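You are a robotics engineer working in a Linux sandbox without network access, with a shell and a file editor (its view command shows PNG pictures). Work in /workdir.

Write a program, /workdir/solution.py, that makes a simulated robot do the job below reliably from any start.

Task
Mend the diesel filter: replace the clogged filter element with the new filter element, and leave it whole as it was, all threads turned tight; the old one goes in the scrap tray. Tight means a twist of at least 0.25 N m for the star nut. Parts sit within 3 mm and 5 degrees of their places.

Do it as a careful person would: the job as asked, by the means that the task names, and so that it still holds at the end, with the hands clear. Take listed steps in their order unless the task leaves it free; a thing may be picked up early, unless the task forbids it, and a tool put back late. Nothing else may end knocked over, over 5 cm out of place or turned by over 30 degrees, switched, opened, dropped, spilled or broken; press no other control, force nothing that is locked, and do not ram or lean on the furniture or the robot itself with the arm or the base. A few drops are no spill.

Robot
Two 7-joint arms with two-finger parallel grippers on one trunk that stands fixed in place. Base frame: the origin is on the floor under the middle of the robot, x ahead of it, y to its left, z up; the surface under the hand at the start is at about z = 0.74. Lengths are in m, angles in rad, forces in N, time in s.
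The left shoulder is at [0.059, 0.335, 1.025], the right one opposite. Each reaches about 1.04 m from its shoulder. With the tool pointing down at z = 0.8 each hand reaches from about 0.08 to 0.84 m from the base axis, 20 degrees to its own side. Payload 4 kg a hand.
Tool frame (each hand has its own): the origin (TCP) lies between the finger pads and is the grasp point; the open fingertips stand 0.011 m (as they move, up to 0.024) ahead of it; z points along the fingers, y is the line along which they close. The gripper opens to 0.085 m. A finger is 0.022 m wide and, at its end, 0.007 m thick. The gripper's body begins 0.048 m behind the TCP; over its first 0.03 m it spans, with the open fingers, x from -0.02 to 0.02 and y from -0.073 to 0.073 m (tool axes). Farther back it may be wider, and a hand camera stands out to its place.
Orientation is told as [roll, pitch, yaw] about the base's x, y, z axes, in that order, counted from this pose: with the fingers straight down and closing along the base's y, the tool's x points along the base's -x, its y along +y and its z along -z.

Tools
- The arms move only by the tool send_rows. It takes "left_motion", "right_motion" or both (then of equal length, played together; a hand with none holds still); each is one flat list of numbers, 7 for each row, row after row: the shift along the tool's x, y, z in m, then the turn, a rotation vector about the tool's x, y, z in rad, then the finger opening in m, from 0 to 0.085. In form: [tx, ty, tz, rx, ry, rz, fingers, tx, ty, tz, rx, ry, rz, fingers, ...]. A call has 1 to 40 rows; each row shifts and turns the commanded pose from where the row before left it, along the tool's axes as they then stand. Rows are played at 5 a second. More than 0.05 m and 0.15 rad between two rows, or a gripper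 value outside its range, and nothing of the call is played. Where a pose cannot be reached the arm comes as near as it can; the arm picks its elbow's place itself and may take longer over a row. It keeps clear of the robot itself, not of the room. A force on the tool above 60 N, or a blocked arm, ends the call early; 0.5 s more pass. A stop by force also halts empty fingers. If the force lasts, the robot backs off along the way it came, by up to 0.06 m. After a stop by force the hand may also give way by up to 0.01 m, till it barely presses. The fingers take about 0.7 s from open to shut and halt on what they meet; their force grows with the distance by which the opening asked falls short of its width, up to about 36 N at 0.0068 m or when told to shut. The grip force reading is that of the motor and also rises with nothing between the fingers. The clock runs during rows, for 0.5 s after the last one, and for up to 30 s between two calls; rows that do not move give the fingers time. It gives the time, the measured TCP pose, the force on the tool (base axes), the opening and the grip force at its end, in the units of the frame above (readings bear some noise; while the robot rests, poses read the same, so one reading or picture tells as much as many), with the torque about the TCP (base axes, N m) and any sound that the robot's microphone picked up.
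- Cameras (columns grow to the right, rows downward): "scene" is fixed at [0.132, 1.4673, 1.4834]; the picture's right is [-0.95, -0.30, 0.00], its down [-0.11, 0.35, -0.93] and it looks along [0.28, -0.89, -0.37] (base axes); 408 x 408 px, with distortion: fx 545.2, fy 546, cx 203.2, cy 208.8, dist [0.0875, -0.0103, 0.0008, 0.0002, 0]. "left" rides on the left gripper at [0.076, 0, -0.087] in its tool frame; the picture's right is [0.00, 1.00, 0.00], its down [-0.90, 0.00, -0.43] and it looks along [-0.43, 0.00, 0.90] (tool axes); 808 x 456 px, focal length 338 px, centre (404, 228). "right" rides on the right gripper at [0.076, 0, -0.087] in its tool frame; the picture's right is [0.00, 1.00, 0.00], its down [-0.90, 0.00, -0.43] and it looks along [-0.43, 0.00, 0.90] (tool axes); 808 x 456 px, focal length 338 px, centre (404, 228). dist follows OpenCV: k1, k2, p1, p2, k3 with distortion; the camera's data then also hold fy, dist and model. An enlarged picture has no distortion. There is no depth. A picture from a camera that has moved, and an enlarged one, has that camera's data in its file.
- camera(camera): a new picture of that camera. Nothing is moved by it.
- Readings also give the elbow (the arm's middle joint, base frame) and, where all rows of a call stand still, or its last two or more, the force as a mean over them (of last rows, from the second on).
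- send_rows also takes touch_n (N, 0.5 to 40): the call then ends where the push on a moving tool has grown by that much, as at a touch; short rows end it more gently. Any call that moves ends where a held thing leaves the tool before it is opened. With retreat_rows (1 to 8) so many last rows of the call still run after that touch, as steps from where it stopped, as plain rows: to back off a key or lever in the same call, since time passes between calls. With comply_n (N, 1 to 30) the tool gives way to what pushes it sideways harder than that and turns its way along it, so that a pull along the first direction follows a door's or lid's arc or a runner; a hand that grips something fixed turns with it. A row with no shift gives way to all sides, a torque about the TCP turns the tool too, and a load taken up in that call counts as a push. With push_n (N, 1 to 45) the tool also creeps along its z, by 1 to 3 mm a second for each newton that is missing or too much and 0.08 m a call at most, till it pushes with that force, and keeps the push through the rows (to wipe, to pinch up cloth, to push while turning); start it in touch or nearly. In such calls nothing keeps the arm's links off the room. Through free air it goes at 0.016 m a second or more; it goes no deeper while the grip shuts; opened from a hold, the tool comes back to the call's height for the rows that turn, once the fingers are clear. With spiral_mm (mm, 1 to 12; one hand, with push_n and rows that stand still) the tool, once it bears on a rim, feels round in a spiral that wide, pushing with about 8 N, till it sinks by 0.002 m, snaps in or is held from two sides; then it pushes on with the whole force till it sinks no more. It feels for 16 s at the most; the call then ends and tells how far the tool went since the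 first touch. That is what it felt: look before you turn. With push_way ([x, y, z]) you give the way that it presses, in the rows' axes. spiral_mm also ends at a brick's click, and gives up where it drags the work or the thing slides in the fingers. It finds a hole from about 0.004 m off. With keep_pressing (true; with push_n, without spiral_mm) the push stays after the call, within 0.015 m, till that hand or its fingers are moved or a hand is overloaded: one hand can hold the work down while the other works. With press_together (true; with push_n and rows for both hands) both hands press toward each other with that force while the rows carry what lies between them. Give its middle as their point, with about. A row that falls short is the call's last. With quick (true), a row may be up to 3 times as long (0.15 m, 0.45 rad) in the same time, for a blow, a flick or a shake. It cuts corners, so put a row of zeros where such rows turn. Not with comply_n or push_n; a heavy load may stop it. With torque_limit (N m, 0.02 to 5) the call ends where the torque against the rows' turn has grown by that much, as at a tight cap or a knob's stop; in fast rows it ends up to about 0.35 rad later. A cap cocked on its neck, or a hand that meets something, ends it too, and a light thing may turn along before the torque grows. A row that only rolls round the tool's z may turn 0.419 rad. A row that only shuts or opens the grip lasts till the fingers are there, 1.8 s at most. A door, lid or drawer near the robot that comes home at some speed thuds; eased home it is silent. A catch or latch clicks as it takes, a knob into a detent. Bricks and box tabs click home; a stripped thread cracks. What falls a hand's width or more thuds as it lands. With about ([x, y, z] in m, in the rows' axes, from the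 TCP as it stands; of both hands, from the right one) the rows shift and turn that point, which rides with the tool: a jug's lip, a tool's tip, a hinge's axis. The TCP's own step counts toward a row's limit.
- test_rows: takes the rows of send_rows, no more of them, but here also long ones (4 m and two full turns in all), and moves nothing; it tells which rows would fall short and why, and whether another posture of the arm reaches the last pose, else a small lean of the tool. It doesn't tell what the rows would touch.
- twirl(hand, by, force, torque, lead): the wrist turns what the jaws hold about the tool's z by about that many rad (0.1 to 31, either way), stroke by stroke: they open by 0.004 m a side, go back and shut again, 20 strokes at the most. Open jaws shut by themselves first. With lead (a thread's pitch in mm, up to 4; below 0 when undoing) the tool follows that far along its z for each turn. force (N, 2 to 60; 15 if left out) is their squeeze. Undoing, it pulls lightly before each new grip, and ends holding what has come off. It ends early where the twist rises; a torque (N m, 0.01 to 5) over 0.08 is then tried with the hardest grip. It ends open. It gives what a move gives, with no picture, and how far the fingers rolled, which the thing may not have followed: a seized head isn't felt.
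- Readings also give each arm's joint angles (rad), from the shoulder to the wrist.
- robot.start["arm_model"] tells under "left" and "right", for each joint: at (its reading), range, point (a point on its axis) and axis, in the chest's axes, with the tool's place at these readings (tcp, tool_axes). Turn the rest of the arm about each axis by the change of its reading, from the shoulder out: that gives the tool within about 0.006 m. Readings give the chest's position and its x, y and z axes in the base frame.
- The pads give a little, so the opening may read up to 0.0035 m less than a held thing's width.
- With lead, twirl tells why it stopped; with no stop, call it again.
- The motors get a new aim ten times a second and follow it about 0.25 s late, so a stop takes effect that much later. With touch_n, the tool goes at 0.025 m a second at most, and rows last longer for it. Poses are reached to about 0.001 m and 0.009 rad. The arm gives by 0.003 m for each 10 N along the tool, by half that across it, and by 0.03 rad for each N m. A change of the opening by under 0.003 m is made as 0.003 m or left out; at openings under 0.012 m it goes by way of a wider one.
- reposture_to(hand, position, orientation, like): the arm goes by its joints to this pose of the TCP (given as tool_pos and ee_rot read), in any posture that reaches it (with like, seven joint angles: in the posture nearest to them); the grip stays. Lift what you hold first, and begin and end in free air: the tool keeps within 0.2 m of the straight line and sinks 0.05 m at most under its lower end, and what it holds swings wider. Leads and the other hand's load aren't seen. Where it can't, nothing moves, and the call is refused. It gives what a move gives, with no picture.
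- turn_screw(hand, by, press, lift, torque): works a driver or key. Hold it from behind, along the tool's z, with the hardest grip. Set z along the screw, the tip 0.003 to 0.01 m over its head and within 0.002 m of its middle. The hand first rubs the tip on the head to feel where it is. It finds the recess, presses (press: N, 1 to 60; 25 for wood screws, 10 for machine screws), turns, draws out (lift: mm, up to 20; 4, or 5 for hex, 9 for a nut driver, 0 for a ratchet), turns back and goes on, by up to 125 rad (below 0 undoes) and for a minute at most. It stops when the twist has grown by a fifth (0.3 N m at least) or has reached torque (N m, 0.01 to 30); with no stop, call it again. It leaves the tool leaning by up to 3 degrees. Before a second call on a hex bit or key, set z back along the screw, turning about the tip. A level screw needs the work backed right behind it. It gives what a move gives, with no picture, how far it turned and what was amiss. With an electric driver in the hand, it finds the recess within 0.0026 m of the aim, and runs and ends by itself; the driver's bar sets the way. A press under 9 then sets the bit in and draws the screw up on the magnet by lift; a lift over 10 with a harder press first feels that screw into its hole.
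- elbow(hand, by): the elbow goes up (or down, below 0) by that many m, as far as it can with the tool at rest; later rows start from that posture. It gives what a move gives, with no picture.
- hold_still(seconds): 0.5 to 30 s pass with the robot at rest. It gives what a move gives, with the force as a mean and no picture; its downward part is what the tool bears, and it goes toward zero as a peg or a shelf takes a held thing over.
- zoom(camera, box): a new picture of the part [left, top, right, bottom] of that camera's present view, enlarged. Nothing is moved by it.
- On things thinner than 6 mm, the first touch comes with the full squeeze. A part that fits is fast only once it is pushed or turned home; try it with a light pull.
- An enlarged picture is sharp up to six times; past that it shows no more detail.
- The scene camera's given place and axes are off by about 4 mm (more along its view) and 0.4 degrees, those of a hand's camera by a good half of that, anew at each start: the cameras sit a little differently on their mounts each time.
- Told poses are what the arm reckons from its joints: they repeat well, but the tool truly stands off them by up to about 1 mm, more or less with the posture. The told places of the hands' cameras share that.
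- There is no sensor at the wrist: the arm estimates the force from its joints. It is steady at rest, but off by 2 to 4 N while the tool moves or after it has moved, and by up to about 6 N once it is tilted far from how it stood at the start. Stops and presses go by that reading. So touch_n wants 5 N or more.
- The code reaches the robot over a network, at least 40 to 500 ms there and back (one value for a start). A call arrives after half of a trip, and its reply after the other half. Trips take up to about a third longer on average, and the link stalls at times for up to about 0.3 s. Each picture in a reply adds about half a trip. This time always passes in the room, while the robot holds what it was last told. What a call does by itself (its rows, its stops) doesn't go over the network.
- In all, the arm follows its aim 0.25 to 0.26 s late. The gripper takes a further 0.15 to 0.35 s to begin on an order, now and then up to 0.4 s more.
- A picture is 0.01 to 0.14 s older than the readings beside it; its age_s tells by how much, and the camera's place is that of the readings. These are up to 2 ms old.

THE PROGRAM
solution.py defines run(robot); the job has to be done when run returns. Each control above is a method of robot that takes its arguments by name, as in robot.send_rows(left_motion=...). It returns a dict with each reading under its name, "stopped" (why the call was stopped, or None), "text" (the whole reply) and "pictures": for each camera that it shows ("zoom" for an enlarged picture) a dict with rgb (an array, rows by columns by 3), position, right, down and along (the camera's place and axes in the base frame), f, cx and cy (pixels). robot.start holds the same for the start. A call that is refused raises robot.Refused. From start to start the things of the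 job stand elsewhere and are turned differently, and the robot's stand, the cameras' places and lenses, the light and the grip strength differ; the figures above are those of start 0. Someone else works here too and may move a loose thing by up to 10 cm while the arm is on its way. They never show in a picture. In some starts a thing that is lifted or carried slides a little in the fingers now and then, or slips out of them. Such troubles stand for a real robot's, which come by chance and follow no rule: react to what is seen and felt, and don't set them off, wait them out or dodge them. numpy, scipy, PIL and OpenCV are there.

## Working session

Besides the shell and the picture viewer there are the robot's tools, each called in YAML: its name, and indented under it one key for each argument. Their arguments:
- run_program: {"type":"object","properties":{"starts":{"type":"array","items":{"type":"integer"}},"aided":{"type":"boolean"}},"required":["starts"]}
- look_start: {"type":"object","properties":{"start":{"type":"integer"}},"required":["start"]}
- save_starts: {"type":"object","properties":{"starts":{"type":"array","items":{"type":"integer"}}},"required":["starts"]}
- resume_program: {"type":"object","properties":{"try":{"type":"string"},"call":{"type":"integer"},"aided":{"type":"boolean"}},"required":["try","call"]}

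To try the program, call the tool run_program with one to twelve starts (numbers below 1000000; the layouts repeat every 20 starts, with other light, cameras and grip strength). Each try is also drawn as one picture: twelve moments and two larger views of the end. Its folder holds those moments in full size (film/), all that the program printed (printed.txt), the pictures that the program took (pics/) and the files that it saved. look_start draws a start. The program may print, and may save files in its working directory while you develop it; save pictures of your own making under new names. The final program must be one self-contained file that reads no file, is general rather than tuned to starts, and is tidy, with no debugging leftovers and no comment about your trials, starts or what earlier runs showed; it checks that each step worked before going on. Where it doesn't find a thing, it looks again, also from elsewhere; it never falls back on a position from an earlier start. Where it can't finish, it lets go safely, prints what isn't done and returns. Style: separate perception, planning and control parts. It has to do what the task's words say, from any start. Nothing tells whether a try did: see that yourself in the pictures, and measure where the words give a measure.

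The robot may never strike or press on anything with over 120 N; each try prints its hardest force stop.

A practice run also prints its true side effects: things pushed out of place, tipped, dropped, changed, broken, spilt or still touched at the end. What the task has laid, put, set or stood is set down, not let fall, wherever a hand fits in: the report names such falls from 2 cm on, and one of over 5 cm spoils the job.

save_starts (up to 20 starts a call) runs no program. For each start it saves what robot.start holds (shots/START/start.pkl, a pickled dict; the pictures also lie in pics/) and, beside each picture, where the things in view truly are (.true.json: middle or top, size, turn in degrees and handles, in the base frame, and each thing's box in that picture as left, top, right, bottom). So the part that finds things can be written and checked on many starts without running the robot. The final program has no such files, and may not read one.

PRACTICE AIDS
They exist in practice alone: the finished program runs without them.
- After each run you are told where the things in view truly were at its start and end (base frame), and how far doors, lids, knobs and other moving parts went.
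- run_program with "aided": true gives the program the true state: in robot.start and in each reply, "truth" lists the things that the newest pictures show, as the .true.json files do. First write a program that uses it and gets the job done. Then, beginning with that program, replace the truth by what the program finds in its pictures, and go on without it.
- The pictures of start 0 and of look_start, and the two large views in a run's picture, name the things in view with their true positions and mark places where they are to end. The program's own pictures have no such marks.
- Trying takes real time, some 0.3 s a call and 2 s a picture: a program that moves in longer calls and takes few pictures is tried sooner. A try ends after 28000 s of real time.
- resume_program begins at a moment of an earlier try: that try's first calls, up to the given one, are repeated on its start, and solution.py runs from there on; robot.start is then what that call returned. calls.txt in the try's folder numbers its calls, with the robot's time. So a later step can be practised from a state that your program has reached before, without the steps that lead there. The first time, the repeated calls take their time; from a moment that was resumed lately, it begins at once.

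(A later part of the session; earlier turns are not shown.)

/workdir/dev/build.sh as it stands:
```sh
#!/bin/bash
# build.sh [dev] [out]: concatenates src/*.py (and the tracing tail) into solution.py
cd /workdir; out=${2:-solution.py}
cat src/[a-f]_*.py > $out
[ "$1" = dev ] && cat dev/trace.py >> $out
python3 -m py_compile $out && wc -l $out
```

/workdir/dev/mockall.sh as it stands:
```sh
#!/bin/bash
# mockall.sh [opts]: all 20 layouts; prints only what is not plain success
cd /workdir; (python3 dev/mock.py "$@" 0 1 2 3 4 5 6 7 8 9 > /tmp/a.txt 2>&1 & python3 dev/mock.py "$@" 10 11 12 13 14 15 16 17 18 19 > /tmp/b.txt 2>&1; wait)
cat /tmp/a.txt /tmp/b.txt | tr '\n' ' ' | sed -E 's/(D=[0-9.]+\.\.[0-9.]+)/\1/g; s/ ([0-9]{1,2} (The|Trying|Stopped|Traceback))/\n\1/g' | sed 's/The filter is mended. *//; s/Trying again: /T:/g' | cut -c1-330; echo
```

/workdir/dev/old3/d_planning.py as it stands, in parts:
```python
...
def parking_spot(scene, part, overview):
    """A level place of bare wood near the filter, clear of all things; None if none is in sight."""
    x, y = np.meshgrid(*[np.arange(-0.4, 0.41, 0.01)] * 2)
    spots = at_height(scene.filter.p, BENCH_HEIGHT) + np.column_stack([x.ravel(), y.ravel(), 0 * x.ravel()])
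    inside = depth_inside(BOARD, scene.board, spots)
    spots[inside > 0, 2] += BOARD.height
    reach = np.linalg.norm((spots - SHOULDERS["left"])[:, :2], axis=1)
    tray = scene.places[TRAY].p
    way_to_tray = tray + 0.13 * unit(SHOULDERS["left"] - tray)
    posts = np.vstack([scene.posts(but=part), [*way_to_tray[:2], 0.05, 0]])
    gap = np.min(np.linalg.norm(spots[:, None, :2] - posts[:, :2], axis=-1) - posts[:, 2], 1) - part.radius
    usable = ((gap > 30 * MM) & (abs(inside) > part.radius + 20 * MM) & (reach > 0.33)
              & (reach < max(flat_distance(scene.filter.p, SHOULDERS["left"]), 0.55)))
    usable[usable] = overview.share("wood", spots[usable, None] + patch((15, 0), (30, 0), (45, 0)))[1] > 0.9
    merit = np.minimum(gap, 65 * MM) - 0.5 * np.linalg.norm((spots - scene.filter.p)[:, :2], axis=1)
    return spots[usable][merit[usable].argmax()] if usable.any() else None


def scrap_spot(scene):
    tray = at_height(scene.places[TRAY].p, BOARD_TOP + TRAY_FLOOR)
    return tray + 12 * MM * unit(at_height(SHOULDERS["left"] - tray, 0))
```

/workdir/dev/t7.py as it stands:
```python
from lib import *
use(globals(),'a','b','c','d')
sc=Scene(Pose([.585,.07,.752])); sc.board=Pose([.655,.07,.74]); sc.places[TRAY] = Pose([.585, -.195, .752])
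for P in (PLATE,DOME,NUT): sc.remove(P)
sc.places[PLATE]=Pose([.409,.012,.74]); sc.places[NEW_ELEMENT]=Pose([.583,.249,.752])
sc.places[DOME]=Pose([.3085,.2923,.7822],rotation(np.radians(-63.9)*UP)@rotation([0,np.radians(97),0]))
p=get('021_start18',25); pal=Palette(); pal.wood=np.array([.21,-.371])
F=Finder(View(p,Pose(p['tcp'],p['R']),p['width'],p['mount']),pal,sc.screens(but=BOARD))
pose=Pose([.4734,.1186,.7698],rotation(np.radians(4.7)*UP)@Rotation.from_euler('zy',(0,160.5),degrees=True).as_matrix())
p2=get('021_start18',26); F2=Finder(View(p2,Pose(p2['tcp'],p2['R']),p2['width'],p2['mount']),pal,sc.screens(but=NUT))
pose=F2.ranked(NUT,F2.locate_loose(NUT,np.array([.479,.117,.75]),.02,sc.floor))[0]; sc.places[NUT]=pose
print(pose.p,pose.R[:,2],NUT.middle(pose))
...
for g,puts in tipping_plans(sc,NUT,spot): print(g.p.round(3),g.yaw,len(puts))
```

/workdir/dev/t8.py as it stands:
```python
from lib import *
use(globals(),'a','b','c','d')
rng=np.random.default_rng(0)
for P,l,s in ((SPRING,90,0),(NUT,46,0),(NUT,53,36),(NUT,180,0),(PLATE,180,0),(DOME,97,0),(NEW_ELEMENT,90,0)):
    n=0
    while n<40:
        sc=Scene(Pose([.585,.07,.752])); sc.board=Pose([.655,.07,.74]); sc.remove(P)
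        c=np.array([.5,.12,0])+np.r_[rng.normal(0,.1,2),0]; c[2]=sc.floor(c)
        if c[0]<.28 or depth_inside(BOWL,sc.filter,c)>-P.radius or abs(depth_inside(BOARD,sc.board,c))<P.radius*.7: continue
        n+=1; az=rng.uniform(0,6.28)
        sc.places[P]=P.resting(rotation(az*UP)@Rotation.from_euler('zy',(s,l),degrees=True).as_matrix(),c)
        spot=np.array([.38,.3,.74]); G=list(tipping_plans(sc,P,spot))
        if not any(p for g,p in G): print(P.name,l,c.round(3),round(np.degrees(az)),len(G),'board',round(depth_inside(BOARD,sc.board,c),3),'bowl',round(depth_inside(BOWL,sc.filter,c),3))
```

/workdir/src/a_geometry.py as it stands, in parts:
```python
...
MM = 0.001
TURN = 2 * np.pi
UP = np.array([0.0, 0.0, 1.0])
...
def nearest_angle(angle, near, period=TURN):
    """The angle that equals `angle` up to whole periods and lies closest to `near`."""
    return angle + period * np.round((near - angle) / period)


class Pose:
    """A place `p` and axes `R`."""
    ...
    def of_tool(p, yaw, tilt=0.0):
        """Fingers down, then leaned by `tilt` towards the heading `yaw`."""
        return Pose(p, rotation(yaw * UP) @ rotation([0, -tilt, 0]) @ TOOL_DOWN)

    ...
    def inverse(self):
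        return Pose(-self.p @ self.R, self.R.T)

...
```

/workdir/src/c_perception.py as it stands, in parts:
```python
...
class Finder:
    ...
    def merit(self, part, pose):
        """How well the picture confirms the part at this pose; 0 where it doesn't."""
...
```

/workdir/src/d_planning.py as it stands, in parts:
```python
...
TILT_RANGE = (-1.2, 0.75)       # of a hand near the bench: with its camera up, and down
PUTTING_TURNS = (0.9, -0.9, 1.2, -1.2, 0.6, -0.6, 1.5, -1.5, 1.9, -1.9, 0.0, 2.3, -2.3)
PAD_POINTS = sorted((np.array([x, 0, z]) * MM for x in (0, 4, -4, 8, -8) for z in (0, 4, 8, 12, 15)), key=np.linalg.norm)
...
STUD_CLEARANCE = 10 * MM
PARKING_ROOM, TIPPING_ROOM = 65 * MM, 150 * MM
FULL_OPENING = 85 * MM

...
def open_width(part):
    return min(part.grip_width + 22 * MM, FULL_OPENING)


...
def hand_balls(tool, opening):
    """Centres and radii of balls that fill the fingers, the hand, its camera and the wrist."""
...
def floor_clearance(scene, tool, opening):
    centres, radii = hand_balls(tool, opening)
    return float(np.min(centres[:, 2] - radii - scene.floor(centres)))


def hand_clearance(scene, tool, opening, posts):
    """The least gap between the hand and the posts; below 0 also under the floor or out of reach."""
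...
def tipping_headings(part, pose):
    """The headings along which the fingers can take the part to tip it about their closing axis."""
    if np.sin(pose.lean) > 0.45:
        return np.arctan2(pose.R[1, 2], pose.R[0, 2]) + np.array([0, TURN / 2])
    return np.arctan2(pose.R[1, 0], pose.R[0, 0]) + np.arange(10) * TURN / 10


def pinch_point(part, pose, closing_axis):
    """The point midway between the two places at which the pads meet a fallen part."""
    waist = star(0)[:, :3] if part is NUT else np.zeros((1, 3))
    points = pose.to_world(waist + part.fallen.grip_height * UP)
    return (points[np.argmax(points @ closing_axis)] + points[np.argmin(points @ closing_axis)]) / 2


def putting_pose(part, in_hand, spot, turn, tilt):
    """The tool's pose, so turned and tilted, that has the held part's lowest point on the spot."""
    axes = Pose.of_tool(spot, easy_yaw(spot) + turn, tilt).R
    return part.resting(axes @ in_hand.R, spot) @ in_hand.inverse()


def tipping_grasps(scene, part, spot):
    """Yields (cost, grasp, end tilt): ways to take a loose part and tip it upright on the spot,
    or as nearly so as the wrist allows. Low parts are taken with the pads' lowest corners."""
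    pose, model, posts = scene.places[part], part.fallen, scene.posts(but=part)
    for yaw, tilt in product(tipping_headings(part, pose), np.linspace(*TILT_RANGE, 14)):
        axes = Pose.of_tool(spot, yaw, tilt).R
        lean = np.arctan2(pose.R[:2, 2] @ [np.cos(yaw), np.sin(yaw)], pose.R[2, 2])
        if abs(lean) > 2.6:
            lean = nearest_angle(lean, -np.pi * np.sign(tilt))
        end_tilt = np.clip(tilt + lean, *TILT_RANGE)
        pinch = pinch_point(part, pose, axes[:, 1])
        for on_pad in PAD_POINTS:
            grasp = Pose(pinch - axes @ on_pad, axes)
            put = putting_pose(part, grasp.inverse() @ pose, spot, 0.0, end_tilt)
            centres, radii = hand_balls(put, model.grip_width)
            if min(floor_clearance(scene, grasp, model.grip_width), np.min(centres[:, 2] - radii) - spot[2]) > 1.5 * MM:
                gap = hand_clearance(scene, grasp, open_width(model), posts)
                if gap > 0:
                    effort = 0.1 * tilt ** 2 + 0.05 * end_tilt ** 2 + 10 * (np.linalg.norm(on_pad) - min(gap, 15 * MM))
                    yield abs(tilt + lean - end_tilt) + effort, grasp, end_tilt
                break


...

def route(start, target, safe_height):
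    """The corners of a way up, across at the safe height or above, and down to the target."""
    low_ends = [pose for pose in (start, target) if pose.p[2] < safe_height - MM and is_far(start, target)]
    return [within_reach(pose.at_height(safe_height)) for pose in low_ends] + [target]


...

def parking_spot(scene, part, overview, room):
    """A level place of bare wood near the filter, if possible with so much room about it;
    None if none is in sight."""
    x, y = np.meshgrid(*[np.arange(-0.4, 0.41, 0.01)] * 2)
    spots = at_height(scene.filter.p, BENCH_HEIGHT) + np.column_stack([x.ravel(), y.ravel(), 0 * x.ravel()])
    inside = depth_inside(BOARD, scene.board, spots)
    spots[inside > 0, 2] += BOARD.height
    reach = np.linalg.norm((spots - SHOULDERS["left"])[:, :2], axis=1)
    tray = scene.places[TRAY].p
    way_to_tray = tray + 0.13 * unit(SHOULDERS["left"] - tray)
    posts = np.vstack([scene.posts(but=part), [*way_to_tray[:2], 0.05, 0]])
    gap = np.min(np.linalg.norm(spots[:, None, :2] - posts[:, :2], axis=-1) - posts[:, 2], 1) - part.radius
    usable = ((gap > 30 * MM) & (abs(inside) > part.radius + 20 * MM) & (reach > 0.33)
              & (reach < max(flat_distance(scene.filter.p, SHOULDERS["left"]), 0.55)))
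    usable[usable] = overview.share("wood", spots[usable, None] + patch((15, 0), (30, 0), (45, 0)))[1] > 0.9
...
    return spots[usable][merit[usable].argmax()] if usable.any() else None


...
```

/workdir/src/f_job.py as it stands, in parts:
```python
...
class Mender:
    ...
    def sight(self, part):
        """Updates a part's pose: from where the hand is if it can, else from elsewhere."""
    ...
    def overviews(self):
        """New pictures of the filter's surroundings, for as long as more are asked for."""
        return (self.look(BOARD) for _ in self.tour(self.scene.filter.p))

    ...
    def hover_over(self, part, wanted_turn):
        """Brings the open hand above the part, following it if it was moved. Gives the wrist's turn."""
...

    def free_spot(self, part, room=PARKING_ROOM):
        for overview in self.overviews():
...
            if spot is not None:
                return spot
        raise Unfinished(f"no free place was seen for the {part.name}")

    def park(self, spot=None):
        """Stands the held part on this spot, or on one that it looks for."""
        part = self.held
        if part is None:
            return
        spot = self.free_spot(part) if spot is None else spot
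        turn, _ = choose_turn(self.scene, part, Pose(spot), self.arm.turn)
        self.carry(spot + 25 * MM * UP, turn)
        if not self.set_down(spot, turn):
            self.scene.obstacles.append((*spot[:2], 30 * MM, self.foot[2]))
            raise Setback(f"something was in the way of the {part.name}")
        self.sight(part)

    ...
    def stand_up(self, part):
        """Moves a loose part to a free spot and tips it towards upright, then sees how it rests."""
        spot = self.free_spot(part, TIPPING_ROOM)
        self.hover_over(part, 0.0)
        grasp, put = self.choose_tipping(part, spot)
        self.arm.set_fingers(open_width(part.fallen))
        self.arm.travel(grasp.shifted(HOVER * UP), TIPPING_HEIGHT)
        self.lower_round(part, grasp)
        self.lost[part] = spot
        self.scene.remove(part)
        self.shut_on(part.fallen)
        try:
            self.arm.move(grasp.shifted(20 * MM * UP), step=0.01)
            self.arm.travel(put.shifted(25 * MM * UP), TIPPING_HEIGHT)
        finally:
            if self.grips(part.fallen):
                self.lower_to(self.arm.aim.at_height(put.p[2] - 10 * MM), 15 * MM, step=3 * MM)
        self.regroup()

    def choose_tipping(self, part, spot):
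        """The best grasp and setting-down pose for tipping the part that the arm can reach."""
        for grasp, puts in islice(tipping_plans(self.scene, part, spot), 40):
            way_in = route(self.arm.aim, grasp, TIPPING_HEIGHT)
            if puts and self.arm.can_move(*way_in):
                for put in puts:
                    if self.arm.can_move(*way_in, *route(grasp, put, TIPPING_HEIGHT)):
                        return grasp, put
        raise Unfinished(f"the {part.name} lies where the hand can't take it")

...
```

```bash
cd /workdir; python3 - <<'E'
import re
def sub(f,a,b):
    s=open(f).read(); assert s.count(a)==1,(f,a,s.count(a)); open(f,'w').write(s.replace(a,b))
c,d,f='src/c_perception.py','src/d_planning.py','src/f_job.py'
sub(d,'''    if np.sin(pose.lean) > 0.45:
        return np.arctan2(pose.R[1, 2], pose.R[0, 2]) + np.array([0, TURN / 2])
''','''    if np.sin(pose.lean) > 0.45:
        askew = np.linspace(-1, 1, 5) * min(0.9, (FULL_OPENING - part.fallen.grip_width) / 0.06)
        return np.arctan2(pose.R[1, 2], pose.R[0, 2]) + np.r_[askew, askew + TURN / 2]
''')
s=open(d).read(); a=s.index('def tipping_grasps'); b=s.index('def route(')
s=s[:a]+'''def tipping_grasps(scene, part):
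    """Yields (cost, grasp, end tilt): ways to take a loose part and tip it upright, or as nearly so
    as the wrist allows. Low parts are taken with the pads' lowest corners."""
    pose, model, posts = scene.places[part], part.fallen, scene.posts(but=part)
    for yaw, tilt in product(tipping_headings(part, pose), np.linspace(*TILT_RANGE, 14)):
        axes = Pose.of_tool(pose.p, yaw, tilt).R
        lean = np.arctan2(pose.R[:2, 2] @ [np.cos(yaw), np.sin(yaw)], pose.R[2, 2])
        if abs(lean) > 2.6:
            lean = nearest_angle(lean, -np.pi * np.sign(tilt))
        end_tilt = np.clip(tilt + lean, *TILT_RANGE)
        pinch = pinch_point(part, pose, axes[:, 1])
        for on_pad in PAD_POINTS:
            grasp = Pose(pinch - axes @ on_pad, axes)
            if floor_clearance(scene, grasp, open_width(model)) < 1.5 * MM:
                continue
            in_hand = grasp.inverse() @ pose
            put = putting_pose(part, in_hand, 0 * UP, 0.0, end_tilt)
            centres, radii = hand_balls(put, model.grip_width)
            if min(floor_clearance(scene, grasp, model.grip_width), np.min(centres[:, 2] - radii)) > 1.5 * MM:
                gap = hand_clearance(scene, grasp, open_width(model), posts)
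                if gap > 0:
                    effort = 0.1 * tilt ** 2 + 0.05 * end_tilt ** 2 + 10 * (np.linalg.norm(on_pad) - min(gap, 15 * MM))
                    yield (put @ in_hand).lean + abs(in_hand.R[1, 2]) + effort, grasp, end_tilt
                break


def tipping_plans(scene, part, spots):
    """Yields (grasp, poses for setting the part down on one of the spots) for each way to tip it, the best first."""
    pose, posts = scene.places[part], scene.posts(but=part)
    for _, grasp, end_tilt in sorted(tipping_grasps(scene, part), key=lambda entry: entry[0]):
        in_hand = grasp.inverse() @ pose
        puts = [putting_pose(part, in_hand, spot, turn, end_tilt) for spot, turn in product(spots, PUTTING_TURNS)]
        yield grasp, [put for put in puts if hand_clearance(scene, put, open_width(part.fallen), posts) > 10 * MM]


'''+s[b:]
open(d,'w').write(s)
sub(d,'''def parking_spot(scene, part, overview, room):
    """A level place of bare wood near the filter, if possible with so much room about it;
    None if none is in sight."""''','''def parking_spots(scene, part, overview):
    """Level places of bare wood in sight near the filter, clear of all things, the best first."""''')
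sub(d,'''    merit = np.minimum(gap, room) - 0.5 * np.linalg.norm((spots - scene.filter.p)[:, :2], axis=1)
    return spots[usable][merit[usable].argmax()] if usable.any() else None
''','''    merit = np.minimum(gap, 65 * MM) - 0.5 * np.linalg.norm((spots - scene.filter.p)[:, :2], axis=1)
    chosen = []
    while usable.any():
        chosen.append(spots[usable][merit[usable].argmax()])
        usable &= np.linalg.norm(spots - chosen[-1], axis=1) > 70 * MM
    return chosen
''')
sub(d,"PARKING_ROOM, TIPPING_ROOM = 65 * MM, 150 * MM\n","")
sub(f,'''    def free_spot(self, part, room=PARKING_ROOM):
        for overview in self.overviews():
            spot = parking_spot(self.scene, part, overview, room)
            if spot is not None:
                return spot
''','''    def free_spots(self, part):
        for overview in self.overviews():
            spots = parking_spots(self.scene, part, overview)
            if spots:
                return spots
''')
sub(f,"spot = self.free_spot(part) if spot is None else spot","spot = self.free_spots(part)[0] if spot is None else spot")
sub(f,"            spot = self.free_spot(part)\n","            spot = self.free_spots(part)[0]\n")
sub(f,'''        spot = self.free_spot(part, TIPPING_ROOM)
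        self.hover_over(part, 0.0)
        grasp, put = self.choose_tipping(part, spot)
''','''        spots = self.free_spots(part)
        self.hover_over(part, 0.0)
        grasp, put = self.choose_tipping(part, spots)
''')
sub(f,"        self.lost[part] = spot\n","        self.lost[part] = put.p\n")
sub(f,"def choose_tipping(self, part, spot):","def choose_tipping(self, part, spots):")
sub(f,"islice(tipping_plans(self.scene, part, spot), 40)","islice(tipping_plans(self.scene, part, spots), 40)")
sub(f,"                for put in puts:\n","                for put in puts[:8]:\n")
E
cd dev; sed -i 's/spot=parking_spot(sc,NUT,F,TIPPING_ROOM); print(spot)/spot=parking_spots(sc,NUT,F); print(np.round(spot,2).tolist())/' t7.py; sed -i 's/tipping_plans(sc,P,spot))/islice(tipping_plans(sc,P,[spot]),40))/' t8.py; python3 t7.py | head -6; time python3 t8.py
```

```text
[0.47340154 0.11863667 0.76992497] [ 0.33248058  0.00209885 -0.94310777] [0.47755755 0.1186629  0.75813613]
[[0.43, 0.13, 0.74], [0.45, 0.2, 0.74], [0.36, 0.11, 0.74], [0.37, -0.09, 0.74], [0.65, 0.35, 0.75], [0.58, 0.37, 0.75], [0.38, -0.16, 0.74], [0.3, -0.06, 0.74], [0.31, -0.13, 0.74], [0.63, 0.42, 0.75], [0.31, -0.2, 0.74]]
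[0.474 0.118 0.765] 0.09083436853058478 48
[0.476 0.118 0.766] 0.09083436853058478 48
[0.466 0.117 0.759] -3.0507582850592083 63
[0.473 0.118 0.762] -3.0507582850592083 63
star nut 180 [0.681 0.13  0.752] 42 0 board 0.134 bowl -0.036
real	0m55.503s
user	0m55.620s
sys	0m0.056s
```

```bash
cd /workdir; dev/build.sh dev; time dev/mockall.sh 2>&1 | tail -24 | cut -c1-150
```

```text
1839 solution.py
0 ok=True twist=0.50 sim=535 calls=[246, 66] cpu=8 D=0.377..0.715
1 ok=True twist=0.50 sim=536 calls=[246, 66] cpu=7 D=0.387..0.715
2 ok=True twist=0.50 sim=540 calls=[249, 68] cpu=6 D=0.394..0.715
3 ok=True twist=0.50 sim=535 calls=[246, 66] cpu=6 D=0.391..0.715
4 ok=True twist=0.50 sim=551 calls=[265, 75] cpu=7 D=0.475..0.726
5 ok=True twist=0.55 sim=548 calls=[254, 67] cpu=6 D=0.396..0.715
6 ok=True twist=0.50 sim=535 calls=[246, 66] cpu=6 D=0.386..0.715
7 ok=True twist=0.50 sim=534 calls=[246, 66] cpu=6 D=0.441..0.715
8 ok=True twist=0.55 sim=536 calls=[247, 66] cpu=6 D=0.365..0.715
9 ok=True twist=0.55 sim=552 calls=[263, 70] cpu=6 D=0.417..0.715
10 ok=True twist=0.50 sim=531 calls=[244, 66] cpu=7 D=0.463..0.715
11 ok=True twist=0.50 sim=553 calls=[259, 71] cpu=7 D=0.459..0.715
12 ok=True twist=0.50 sim=545 calls=[258, 74] cpu=7 D=0.471..0.726
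13 ok=True twist=0.50 sim=544 calls=[258, 74] cpu=9 D=0.448..0.715
14 ok=True twist=0.50 sim=544 calls=[258, 74] cpu=8 D=0.460..0.715
15 ok=True twist=0.61 sim=541 calls=[255, 67] cpu=7 D=0.407..0.715
16 ok=True twist=0.50 sim=553 calls=[261, 73] cpu=6 D=0.428..0.715
17 ok=True twist=0.50 sim=534 calls=[244, 66] cpu=5 D=0.363..0.715
18 ok=True twist=0.55 sim=533 calls=[247, 68] cpu=6 D=0.408..0.715
19 ok=True twist=0.50 sim=544 calls=[255, 67] cpu=5 D=0.387..0.715 

real	1m8.547s
user	1m53.938s
sys	0m14.755s
```

run_program:
  starts: [6,4,1,3]
  aided: true

```text
start 6: the program ran to its end; ended at 580 s after 254 calls; force stops 0; side effects: none; picture: runs/022_start6/film.png
truly, at the start (base frame, m): new filter element middle [0.494, 0.304, 0.792], turned -121.0 degrees; filter dome middle [0.535, 0.02, 0.863], turned -90.0 degrees; star nut middle [0.535, 0.019, 0.918], turned -90.0 degrees; filter scrap top [0.535, -0.245, 0.756], turned -90.0 degrees; diesel filter bowl middle [0.535, 0.02, 0.834], turned -90.0 degrees; filter job board middle [0.605, 0.02, 0.746], turned -90.0 degrees
truly, at the end (base frame, m): filter dome middle [0.535, 0.021, 0.863], turned -84.0 degrees; star nut middle [0.535, 0.021, 0.918], turned 34.0 degrees; clogged filter element middle [0.541, -0.238, 0.796], turned -106.0 degrees; filter scrap top [0.535, -0.245, 0.756], turned -90.0 degrees; diesel filter bowl middle [0.535, 0.021, 0.834], turned -90.0 degrees; scrap tray middle [0.535, -0.245, 0.767], turned -90.0 degrees; filter job board middle [0.605, 0.02, 0.746], turned -90.0 degrees
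The filter is mended.

start 4: the program ran to its end; ended at 533 s after 260 calls; force stops 0; side effects: none; picture: runs/022_start4/film.png
truly, at the start (base frame, m): new filter element middle [0.58, 0.223, 0.792], turned 7.0 degrees; filter dome middle [0.635, 0.02, 0.863], turned -90.0 degrees; star nut middle [0.635, 0.02, 0.918], turned -90.0 degrees; filter scrap top [0.635, -0.245, 0.756], turned -90.0 degrees
truly, at the end (base frame, m): filter dome middle [0.637, 0.02, 0.863], turned -93.0 degrees; star nut middle [0.637, 0.021, 0.918], turned 41.0 degrees; clogged filter element middle [0.641, -0.236, 0.796], turned -106.0 degrees; filter scrap top [0.636, -0.245, 0.756], turned -90.0 degrees; diesel filter bowl middle [0.637, 0.02, 0.834], turned -90.0 degrees; scrap tray middle [0.636, -0.245, 0.767], turned -90.0 degrees; filter job board middle [0.706, 0.02, 0.746], turned -90.0 degrees
The filter is mended.

start 1: the program ran to its end; ended at 515 s after 249 calls; force stops 0; side effects: none; picture: runs/022_start1/film.png
truly, at the start (base frame, m): new filter element middle [0.476, 0.278, 0.792], turned -151.0 degrees; filter dome middle [0.535, 0.02, 0.863], turned -90.0 degrees; star nut middle [0.535, 0.02, 0.918], turned -90.0 degrees; filter scrap top [0.535, -0.245, 0.756], turned -90.0 degrees
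truly, at the end (base frame, m): filter dome middle [0.534, 0.02, 0.863], turned -90.0 degrees; star nut middle [0.535, 0.021, 0.918], turned 38.0 degrees; clogged filter element middle [0.532, -0.236, 0.796], turned -106.0 degrees; filter scrap top [0.535, -0.245, 0.756], turned -90.0 degrees; scrap tray middle [0.535, -0.245, 0.767], turned -90.0 degrees; diesel filter bowl middle [0.534, 0.021, 0.834], turned -90.0 degrees; filter job board middle [0.605, 0.02, 0.746], turned -90.0 degrees
The filter is mended.

start 3: the program ran to its end; ended at 520 s after 249 calls; force stops 0; side effects: none; picture: runs/022_start3/film.png
truly, at the start (base frame, m): new filter element middle [0.45, 0.252, 0.792], turned -79.0 degrees; filter dome middle [0.535, 0.02, 0.863], turned -90.0 degrees; star nut middle [0.535, 0.019, 0.918], turned -90.0 degrees; filter scrap top [0.535, -0.245, 0.756], turned -90.0 degrees; scrap tray middle [0.535, -0.245, 0.767], turned -90.0 degrees; diesel filter bowl middle [0.535, 0.02, 0.834], turned -90.0 degrees; filter job board middle [0.605, 0.02, 0.746], turned -90.0 degrees
truly, at the end (base frame, m): filter dome middle [0.535, 0.02, 0.863], turned -93.0 degrees; star nut middle [0.535, 0.02, 0.918], turned 38.0 degrees; clogged filter element middle [0.527, -0.238, 0.796], turned -108.0 degrees; filter scrap top [0.535, -0.245, 0.756], turned -90.0 degrees; scrap tray middle [0.535, -0.245, 0.767], turned -90.0 degrees; diesel filter bowl middle [0.535, 0.02, 0.834], turned -90.0 degrees; filter job board middle [0.605, 0.02, 0.746], turned -90.0 degrees
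The filter is mended.
```

```bash
cd /workdir
cat > dev/sm.sh <<'E'
#!/bin/bash
# sm.sh RUNPREFIX : summary of events per run
for d in /workdir/runs/$1*; do echo "== $(basename $d)"; grep -E '>>>|left the tool|NONE|out of reach' $d/log.txt | cut -c1-150 | head -${2:-12}
 echo "  twists: $(grep 'tighten/turn_nut' $d/log.txt | sed -E 's/.*Mz (-?[0-9.]+).*/\1/' | tr '\n' ' ')"
 echo "  held: $(grep 'locate_held' $d/log.txt | sed -E 's/ *locate_held ([a-z ]+) .*lean ([0-9.]+) moved (\S+) (\S+) (\S+).*/\1 L\2 \3,\4,\5;/; s/pressure //; s/star //; s/ element//' | tr '\n' ' ')"
done
E
chmod +x dev/sm.sh; dev/sm.sh 022
```

```text
== 022_start1
>>> The filter is mended.
  twists: 0.33 0.2 0.47 0.78 
  held: nut L0.3 -1.4,-0.2,0.1; dome L0.1 0.1,0.4,-0.2; plate L0.2 0.0,0.6,0.5; clogged L0.2 -1.0,1.2,0.5; new L0.3 0.5,0.5,0.3; plate L0.0 0.4,0.3,0.3; dome L0.4 0.3,0.2,0.3; nut L0.3 -1.1,-1.3,-0.6; 
== 022_start3
>>> The filter is mended.
  twists: 0.34 0.57 0.62 
  held: nut L0.1 -1.7,-0.8,0.5; dome L0.1 -0.8,-0.1,0.1; plate L0.2 0.0,-0.7,0.2; clogged L0.4 0.3,-0.1,1.2; new L0.9 -0.8,-0.5,-0.0; plate L0.5 -0.2,-0.3,0.0; dome L0.1 -0.0,-0.0,0.2; nut L0.2 -1.5,-0.3,-0.2; 
== 022_start4
      locate scrap tray 0.1s NONE near 0.6361 -0.2467 0.7501 
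      locate scrap tray 0.1s NONE near 0.6487 -0.2439 0.7512 
>>> The filter is mended.
  twists: 0.17 0.32 0.48 0.6 
  held: nut L0.3 0.2,0.5,0.1; dome L0.3 0.3,0.7,0.1; plate L0.2 0.5,0.5,0.7; clogged L0.2 -0.5,0.5,0.3; new L0.1 0.7,0.5,0.7; plate L0.1 0.6,0.5,0.2; dome L0.2 -0.3,1.0,0.0; nut L0.3 0.2,-0.2,-0.3; 
== 022_start6
>>> The filter is mended.
  twists: 0.31 0.25 0.32 0.18 0.27 0.33 0.65 0.56 
  held: nut L0.3 -0.3,-0.6,-1.7; dome L0.1 1.0,1.0,0.3; plate L0.2 0.5,1.4,0.3; clogged L0.2 -0.4,2.2,0.1; new L0.8 -0.4,1.2,0.3; plate L0.3 0.6,0.9,0.3; dome L0.3 0.3,1.2,-0.4; nut L0.1 -0.7,-0.5,-0.4; 
```

View /workdir/runs/022_start6/film.png

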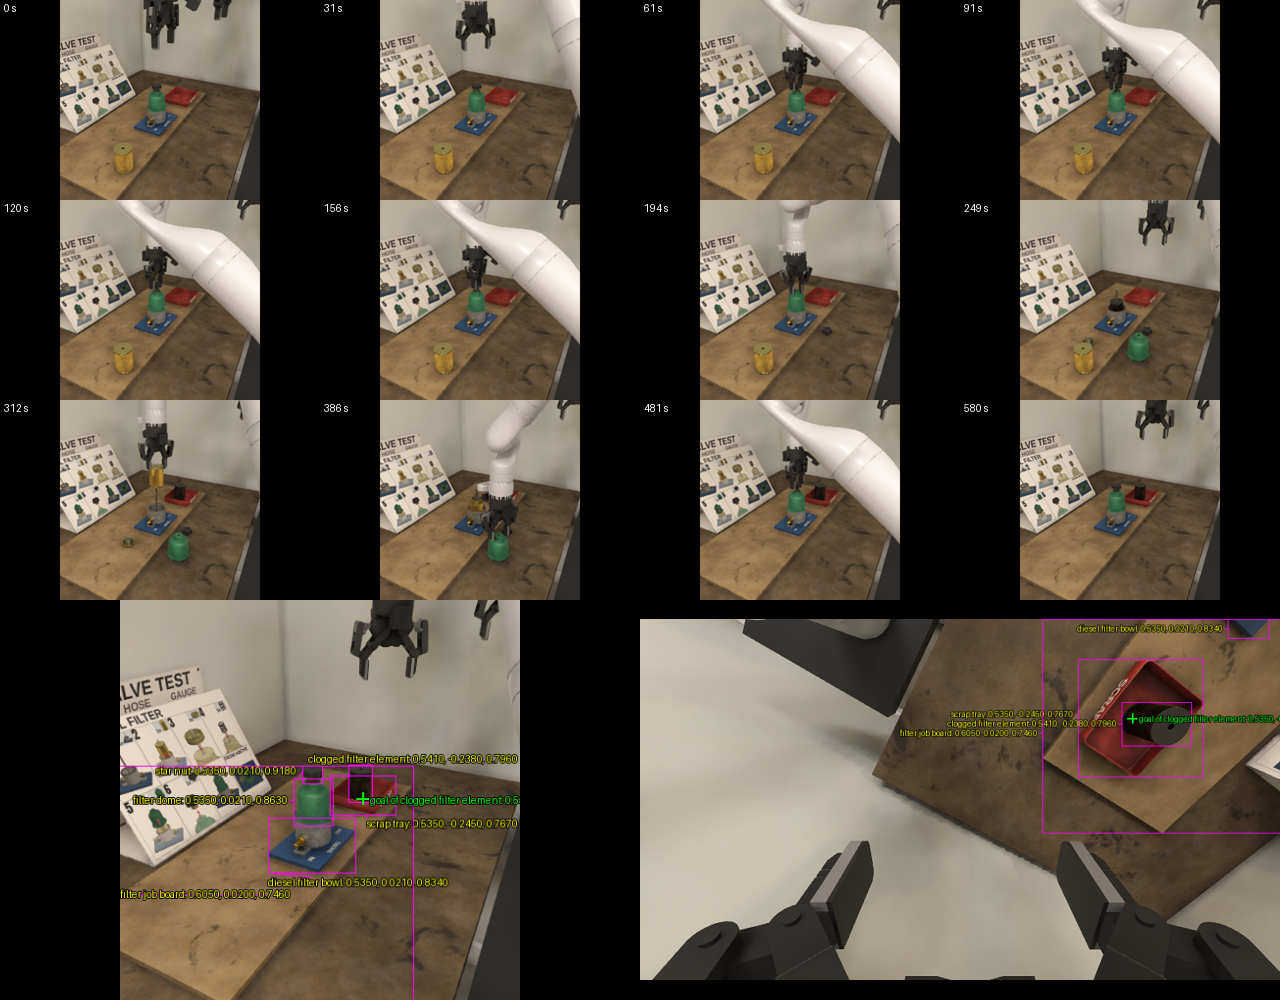

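run_program:
  starts: [20,25,28,29,30,31,32,33,35,36,37,39]
  aided: true

```text
start 20: the program ran to its end; ended at 556 s after 248 calls; force stops 0; side effects: none; picture: runs/023_start20/film.png
truly, at the start (base frame, m): new filter element middle [0.512, 0.211, 0.792], turned 2.0 degrees; filter dome middle [0.585, 0.07, 0.863], turned -90.0 degrees; star nut middle [0.585, 0.069, 0.918], turned -90.0 degrees; filter scrap top [0.585, -0.195, 0.756], turned -90.0 degrees; scrap tray middle [0.585, -0.195, 0.767], turned -90.0 degrees; diesel filter bowl middle [0.585, 0.07, 0.834], turned -90.0 degrees
truly, at the end (base frame, m): filter dome middle [0.585, 0.069, 0.863], turned -91.0 degrees; star nut middle [0.586, 0.07, 0.918], turned 44.0 degrees; clogged filter element middle [0.589, -0.187, 0.796], turned -109.0 degrees; filter scrap top [0.585, -0.195, 0.756], turned -90.0 degrees; scrap tray middle [0.585, -0.195, 0.767], turned -90.0 degrees; diesel filter bowl middle [0.585, 0.069, 0.834], turned -90.0 degrees; filter job board middle [0.655, 0.07, 0.746], turned -90.0 degrees
The filter is mended.

start 25: the program ran to its end; ended at 530 s after 249 calls; force stops 0; side effects: none; picture: runs/023_start25/film.png
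truly, at the start (base frame, m): new filter element middle [0.449, 0.24, 0.792], turned -158.0 degrees; filter dome middle [0.535, 0.02, 0.863], turned -90.0 degrees; star nut middle [0.535, 0.019, 0.918], turned -90.0 degrees; filter scrap top [0.535, -0.245, 0.756], turned -90.0 degrees; diesel filter bowl middle [0.535, 0.02, 0.834], turned -90.0 degrees; filter job board middle [0.605, 0.02, 0.746], turned -90.0 degrees
truly, at the end (base frame, m): filter dome middle [0.535, 0.02, 0.863], turned -89.0 degrees; star nut middle [0.535, 0.021, 0.918], turned 35.0 degrees; clogged filter element middle [0.54, -0.237, 0.796], turned -106.0 degrees; filter scrap top [0.535, -0.245, 0.756], turned -90.0 degrees; diesel filter bowl middle [0.535, 0.02, 0.834], turned -90.0 degrees; scrap tray middle [0.535, -0.245, 0.767], turned -90.0 degrees; filter job board middle [0.605, 0.02, 0.746], turned -90.0 degrees
The filter is mended.

start 28: the program ran to its end; ended at 606 s after 267 calls; force stops 0; side effects: none; picture: runs/023_start28/film.png
truly, at the start (base frame, m): new filter element middle [0.515, 0.293, 0.792], turned -23.0 degrees; filter dome middle [0.535, 0.07, 0.863], turned -90.0 degrees; star nut middle [0.535, 0.07, 0.918], turned -90.0 degrees; filter scrap top [0.535, -0.195, 0.756], turned -90.0 degrees; scrap tray middle [0.535, -0.195, 0.767], turned -90.0 degrees
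truly, at the end (base frame, m): filter dome middle [0.534, 0.071, 0.863], turned -94.0 degrees; star nut middle [0.534, 0.071, 0.918], turned 43.0 degrees; clogged filter element middle [0.535, -0.192, 0.796], turned -109.0 degrees; filter scrap top [0.535, -0.195, 0.756], turned -90.0 degrees; scrap tray middle [0.535, -0.195, 0.767], turned -90.0 degrees; diesel filter bowl middle [0.534, 0.071, 0.834], turned -90.0 degrees; filter job board middle [0.604, 0.07, 0.746], turned -90.0 degrees
The filter is mended.

start 29: the program ran to its end; ended at 1161 s after 404 calls; force stops 0; side effects: none; picture: runs/023_start29/film.png
truly, at the start (base frame, m): new filter element middle [0.544, 0.329, 0.792], turned -35.0 degrees; filter dome middle [0.585, 0.07, 0.863], turned -90.0 degrees; star nut middle [0.585, 0.069, 0.918], turned -90.0 degrees; filter scrap top [0.585, -0.195, 0.756], turned -90.0 degrees; diesel filter bowl middle [0.585, 0.07, 0.834], turned -90.0 degrees
truly, at the end (base frame, m): filter dome middle [0.585, 0.069, 0.863], turned -89.0 degrees; star nut middle [0.586, 0.07, 0.918], turned 43.0 degrees; clogged filter element middle [0.59, -0.188, 0.796], turned -109.0 degrees; filter scrap top [0.585, -0.195, 0.756], turned -90.0 degrees; scrap tray middle [0.585, -0.195, 0.767], turned -90.0 degrees; diesel filter bowl middle [0.585, 0.069, 0.834], turned -90.0 degrees; filter job board middle [0.655, 0.07, 0.746], turned -90.0 degrees
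Trying again: the hand didn't get above the star nut.
Trying again: the hand didn't get above the star nut.
Trying again: the hand didn't get above the star nut.
The filter is mended.

start 30: the program ran to its end; ended at 536 s after 250 calls; force stops 0; side effects: none; picture: runs/023_start30/film.png
truly, at the start (base frame, m): new filter element middle [0.497, 0.217, 0.792], turned -87.0 degrees; filter dome middle [0.585, 0.07, 0.863], turned -90.0 degrees; star nut middle [0.585, 0.07, 0.918], turned -90.0 degrees; filter scrap top [0.585, -0.195, 0.756], turned -90.0 degrees; scrap tray middle [0.585, -0.195, 0.767], turned -90.0 degrees; diesel filter bowl middle [0.585, 0.07, 0.834], turned -90.0 degrees
truly, at the end (base frame, m): filter dome middle [0.584, 0.07, 0.863], turned -90.0 degrees; star nut middle [0.585, 0.071, 0.918], turned 44.0 degrees; clogged filter element middle [0.586, -0.187, 0.796], turned -108.0 degrees; filter scrap top [0.585, -0.195, 0.756], turned -90.0 degrees; scrap tray middle [0.585, -0.195, 0.767], turned -90.0 degrees; diesel filter bowl middle [0.584, 0.07, 0.834], turned -90.0 degrees; filter job board middle [0.655, 0.07, 0.746], turned -90.0 degrees
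The filter is mended.

start 31: the program ran to its end; ended at 93 s after 38 calls; force stops 0; side effects: none; picture: runs/023_start31/film.png
truly, at the start (base frame, m): new filter element middle [0.569, 0.234, 0.792], turned 86.0 degrees; filter dome middle [0.635, 0.07, 0.863], turned -90.0 degrees; star nut middle [0.635, 0.069, 0.918], turned -90.0 degrees; filter scrap top [0.635, -0.195, 0.756], turned -90.0 degrees
truly, at the end (base frame, m): new filter element middle [0.569, 0.234, 0.792], turned 86.0 degrees; filter dome middle [0.635, 0.07, 0.863], turned -90.0 degrees; star nut middle [0.635, 0.069, 0.918], turned -90.0 degrees; filter scrap top [0.635, -0.195, 0.756], turned -90.0 degrees; scrap tray middle [0.635, -0.195, 0.767], turned -90.0 degrees; diesel filter bowl middle [0.635, 0.07, 0.834], turned -90.0 degrees
Stopped: the board under the filter was not found. Not done: find the filter, the new element and the tray; take off the star nut; take off the dome; take off the pressure plate with its spring; put the clogged element in the scrap tray; fit the new element; fit the pressure plate; see that the spring sits on the pressure plate; fit the dome; screw the star nut tight; check that the clogged element is still in the tray.

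start 32: the program ran to its end; ended at 578 s after 263 calls; force stops 0; side effects: none; picture: runs/023_start32/film.png
truly, at the start (base frame, m): new filter element middle [0.64, 0.31, 0.792], turned 180.0 degrees; filter dome middle [0.635, 0.02, 0.863], turned -90.0 degrees; star nut middle [0.635, 0.02, 0.918], turned -90.0 degrees; filter scrap top [0.635, -0.245, 0.756], turned -90.0 degrees; scrap tray middle [0.635, -0.245, 0.767], turned -90.0 degrees
truly, at the end (base frame, m): filter dome middle [0.634, 0.02, 0.863], turned -90.0 degrees; star nut middle [0.635, 0.021, 0.918], turned 39.0 degrees; clogged filter element middle [0.628, -0.236, 0.796], turned -106.0 degrees; filter scrap top [0.635, -0.245, 0.756], turned -90.0 degrees; diesel filter bowl middle [0.634, 0.02, 0.834], turned -90.0 degrees; scrap tray middle [0.635, -0.245, 0.767], turned -90.0 degrees; filter job board middle [0.705, 0.02, 0.746], turned -90.0 degrees
The filter is mended.

start 33: the program ran to its end; ended at 534 s after 259 calls; force stops 0; side effects: none; picture: runs/023_start33/film.png
truly, at the start (base frame, m): new filter element middle [0.501, 0.063, 0.792], turned -48.0 degrees; filter dome middle [0.535, -0.08, 0.863], turned -90.0 degrees; star nut middle [0.535, -0.08, 0.918], turned -90.0 degrees; filter scrap top [0.535, -0.345, 0.756], turned -90.0 degrees; diesel filter bowl middle [0.535, -0.08, 0.834], turned -90.0 degrees; filter job board middle [0.605, -0.08, 0.746], turned -90.0 degrees
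truly, at the end (base frame, m): filter dome middle [0.535, -0.08, 0.863], turned -90.0 degrees; star nut middle [0.536, -0.08, 0.918], turned 29.0 degrees; clogged filter element middle [0.538, -0.336, 0.796], turned -104.0 degrees; filter scrap top [0.535, -0.345, 0.756], turned -90.0 degrees; diesel filter bowl middle [0.536, -0.08, 0.834], turned -90.0 degrees; scrap tray middle [0.535, -0.345, 0.767], turned -90.0 degrees; filter job board middle [0.605, -0.08, 0.746], turned -90.0 degrees
The filter is mended.

start 35: the program ran to its end; ended at 618 s after 275 calls; force stops 0; side effects: none; picture: runs/023_start35/film.png
truly, at the start (base frame, m): new filter element middle [0.45, 0.202, 0.792], turned -20.0 degrees; filter dome middle [0.535, 0.02, 0.863], turned -90.0 degrees; star nut middle [0.535, 0.02, 0.918], turned -90.0 degrees; filter scrap top [0.535, -0.245, 0.756], turned -90.0 degrees; scrap tray middle [0.535, -0.245, 0.767], turned -90.0 degrees; diesel filter bowl middle [0.535, 0.02, 0.834], turned -90.0 degrees
truly, at the end (base frame, m): filter dome middle [0.533, 0.018, 0.863], turned -122.0 degrees; star nut middle [0.534, 0.019, 0.918], turned 34.0 degrees; clogged filter element middle [0.534, -0.237, 0.796], turned -107.0 degrees; filter scrap top [0.535, -0.246, 0.756], turned -90.0 degrees; scrap tray middle [0.535, -0.246, 0.767], turned -90.0 degrees; diesel filter bowl middle [0.533, 0.019, 0.834], turned -89.0 degrees; filter job board middle [0.605, 0.02, 0.746], turned -90.0 degrees
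Trying again: a part slipped out of the fingers.
The filter is mended.

start 36: the program ran to its end; ended at 658 s after 273 calls; force stops 0; side effects: none; picture: runs/023_start36/film.png
truly, at the start (base frame, m): new filter element middle [0.543, 0.237, 0.792], turned 156.0 degrees; filter dome middle [0.585, 0.02, 0.863], turned -90.0 degrees; star nut middle [0.585, 0.019, 0.918], turned -90.0 degrees; filter scrap top [0.585, -0.245, 0.756], turned -90.0 degrees; diesel filter bowl middle [0.585, 0.02, 0.834], turned -90.0 degrees; scrap tray middle [0.585, -0.245, 0.767], turned -90.0 degrees
truly, at the end (base frame, m): filter dome middle [0.585, 0.02, 0.863], turned -82.0 degrees; star nut middle [0.586, 0.02, 0.918], turned 33.0 degrees; clogged filter element middle [0.59, -0.239, 0.796], turned -103.0 degrees; filter scrap top [0.585, -0.245, 0.756], turned -90.0 degrees; diesel filter bowl middle [0.586, 0.02, 0.834], turned -90.0 degrees; scrap tray middle [0.585, -0.245, 0.767], turned -90.0 degrees; filter job board middle [0.655, 0.02, 0.746], turned -90.0 degrees
Trying again: the dome isn't between the fingers.
The filter is mended.

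start 37: the program ran to its end; ended at 929 s after 373 calls; force stops 0; side effects: none; picture: runs/023_start37/film.png
truly, at the start (base frame, m): new filter element middle [0.473, 0.338, 0.792], turned -75.0 degrees; filter dome middle [0.535, 0.07, 0.863], turned -90.0 degrees; star nut middle [0.535, 0.07, 0.918], turned -90.0 degrees; filter scrap top [0.535, -0.195, 0.756], turned -90.0 degrees; scrap tray middle [0.535, -0.195, 0.767], turned -90.0 degrees; diesel filter bowl middle [0.535, 0.07, 0.834], turned -90.0 degrees; filter job board middle [0.605, 0.07, 0.746], turned -90.0 degrees
truly, at the end (base frame, m): filter dome middle [0.535, 0.071, 0.863], turned -90.0 degrees; star nut middle [0.536, 0.072, 0.918], turned 48.0 degrees; clogged filter element middle [0.537, -0.192, 0.796], turned -109.0 degrees; filter scrap top [0.535, -0.195, 0.756], turned -90.0 degrees; scrap tray middle [0.535, -0.195, 0.767], turned -90.0 degrees; diesel filter bowl middle [0.536, 0.071, 0.834], turned -90.0 degrees; filter job board middle [0.605, 0.07, 0.746], turned -90.0 degrees
Trying again: the hand didn't get above the star nut.
Trying again: the hand didn't get above the star nut.
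The filter is mended.

start 39: the program ran to its end; ended at 632 s after 286 calls; force stops 0; side effects: none; picture: runs/023_start39/film.png
truly, at the start (base frame, m): new filter element middle [0.472, 0.217, 0.792], turned 71.0 degrees; filter dome middle [0.535, 0.02, 0.863], turned -90.0 degrees; star nut middle [0.535, 0.019, 0.918], turned -90.0 degrees; filter scrap top [0.535, -0.245, 0.756], turned -90.0 degrees; scrap tray middle [0.535, -0.245, 0.767], turned -90.0 degrees; diesel filter bowl middle [0.535, 0.02, 0.834], turned -90.0 degrees; filter job board middle [0.605, 0.02, 0.746], turned -90.0 degrees
truly, at the end (base frame, m): filter dome middle [0.537, 0.02, 0.863], turned -91.0 degrees; star nut middle [0.536, 0.02, 0.918], turned 108.0 degrees; clogged filter element middle [0.54, -0.241, 0.796], turned -105.0 degrees; filter scrap top [0.535, -0.245, 0.756], turned -90.0 degrees; scrap tray middle [0.535, -0.245, 0.767], turned -90.0 degrees; diesel filter bowl middle [0.537, 0.019, 0.834], turned -90.0 degrees; filter job board middle [0.605, 0.02, 0.746], turned -90.0 degrees
Trying again: the star nut isn't between the fingers.
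The filter is mended.
```

```bash
cd /workdir; dev/sm.sh 023 4 | cut -c1-260 | grep -v 'is mended' | grep -v held:
```

```text
== 023_start20
  twists: 0.31 0.49 0.57 
== 023_start25
  twists: 0.33 0.33 0.57 0.7 
== 023_start28
      locate star nut 0.3s NONE near 0.3930 0.0680 0.7404 
      locate star nut 0.6s NONE near 0.5077 0.1118 0.7723 
      locate star nut 0.3s NONE near 0.3936 0.0680 0.7417 
  twists: 0.34 0.44 0.37 0.4 0.59 0.68 
== 023_start29
      locate star nut 0.4s NONE near 0.4454 0.0688 0.7402 
      locate star nut 0.3s NONE near 0.4458 0.0691 0.7413 
      locate star nut 0.3s NONE near 0.4458 0.0686 0.7410 
      locate star nut 0.3s NONE near 0.4456 0.0688 0.7412 
  twists: 0.68 0.81 
== 023_start30
      locate star nut 0.3s NONE near 0.4426 0.0672 0.7402 
  twists: 0.17 0.66 0.7 
== 023_start31
      locate star nut 0.2s NONE near 0.6346 0.0698 0.9060 
      locate board 0.3s NONE near 0.6346 0.0698 0.7400 
      locate board 0.4s NONE near 0.6346 0.0698 0.7400 
      locate board 0.0s NONE near 0.6346 0.0698 0.7400 
  twists: 
== 023_start32
      locate scrap tray 0.2s NONE near 0.6325 -0.2502 0.7481 
      locate scrap tray 0.1s NONE near 0.6344 -0.2438 0.7514 
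  twists: 0.1 0.17 0.26 0.25 0.38 0.58 0.66 
== 023_start33
      locate scrap tray 0.1s NONE near 0.5360 -0.3487 0.7482 
      locate scrap tray 0.1s NONE near 0.5473 -0.3451 0.7516 
  twists: 0.59 0.44 0.67 0.79 
== 023_start35
      locate star nut 0.3s NONE near 0.5348 0.0187 0.9060 
76 t196/435 take_off/park/carry/travel/move 10  p 0.5835 0.2181 1.0145 r 0.002 0.003 2.923 F 0.6 0.9 1.0 Mz 0.41 w 0.0 j7 0.354 heard: thud stopped in
>>> Trying again: a part slipped out of the fingers.
      locate scrap tray 0.6s NONE near 0.5129 -0.2486 0.7567 
  twists: 0.79 0.97 
== 023_start36
      locate dome 0.2s NONE near 0.4247 0.1510 0.7413 
>>> Trying again: the dome isn't between the fingers.
      locate dome 0.2s NONE near 0.4247 0.1510 0.7413 
      locate clogged element 0.0s NONE near 0.5891 -0.2371 0.7550 
  twists: 0.07 0.3 0.51 0.3 0.41 0.55 0.57 
== 023_start37
      locate star nut 0.4s NONE near 0.3943 0.0732 0.7411 
      locate star nut 0.3s NONE near 0.3947 0.0734 0.7422 
      locate star nut 0.3s NONE near 0.3949 0.0733 0.7418 
      locate star nut 0.3s NONE near 0.3945 0.0733 0.7420 
  twists: 0.56 0.5 
== 023_start39
      locate star nut 0.3s NONE near 0.3968 0.0206 0.7403 
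      locate star nut 0.3s NONE near 0.3973 0.0205 0.7412 
      locate star nut 0.3s NONE near 0.3972 0.0207 0.7409 
      locate star nut 0.3s NONE near 0.3975 0.0207 0.7412 
  twists: 0.3 0.62 0.73 
```

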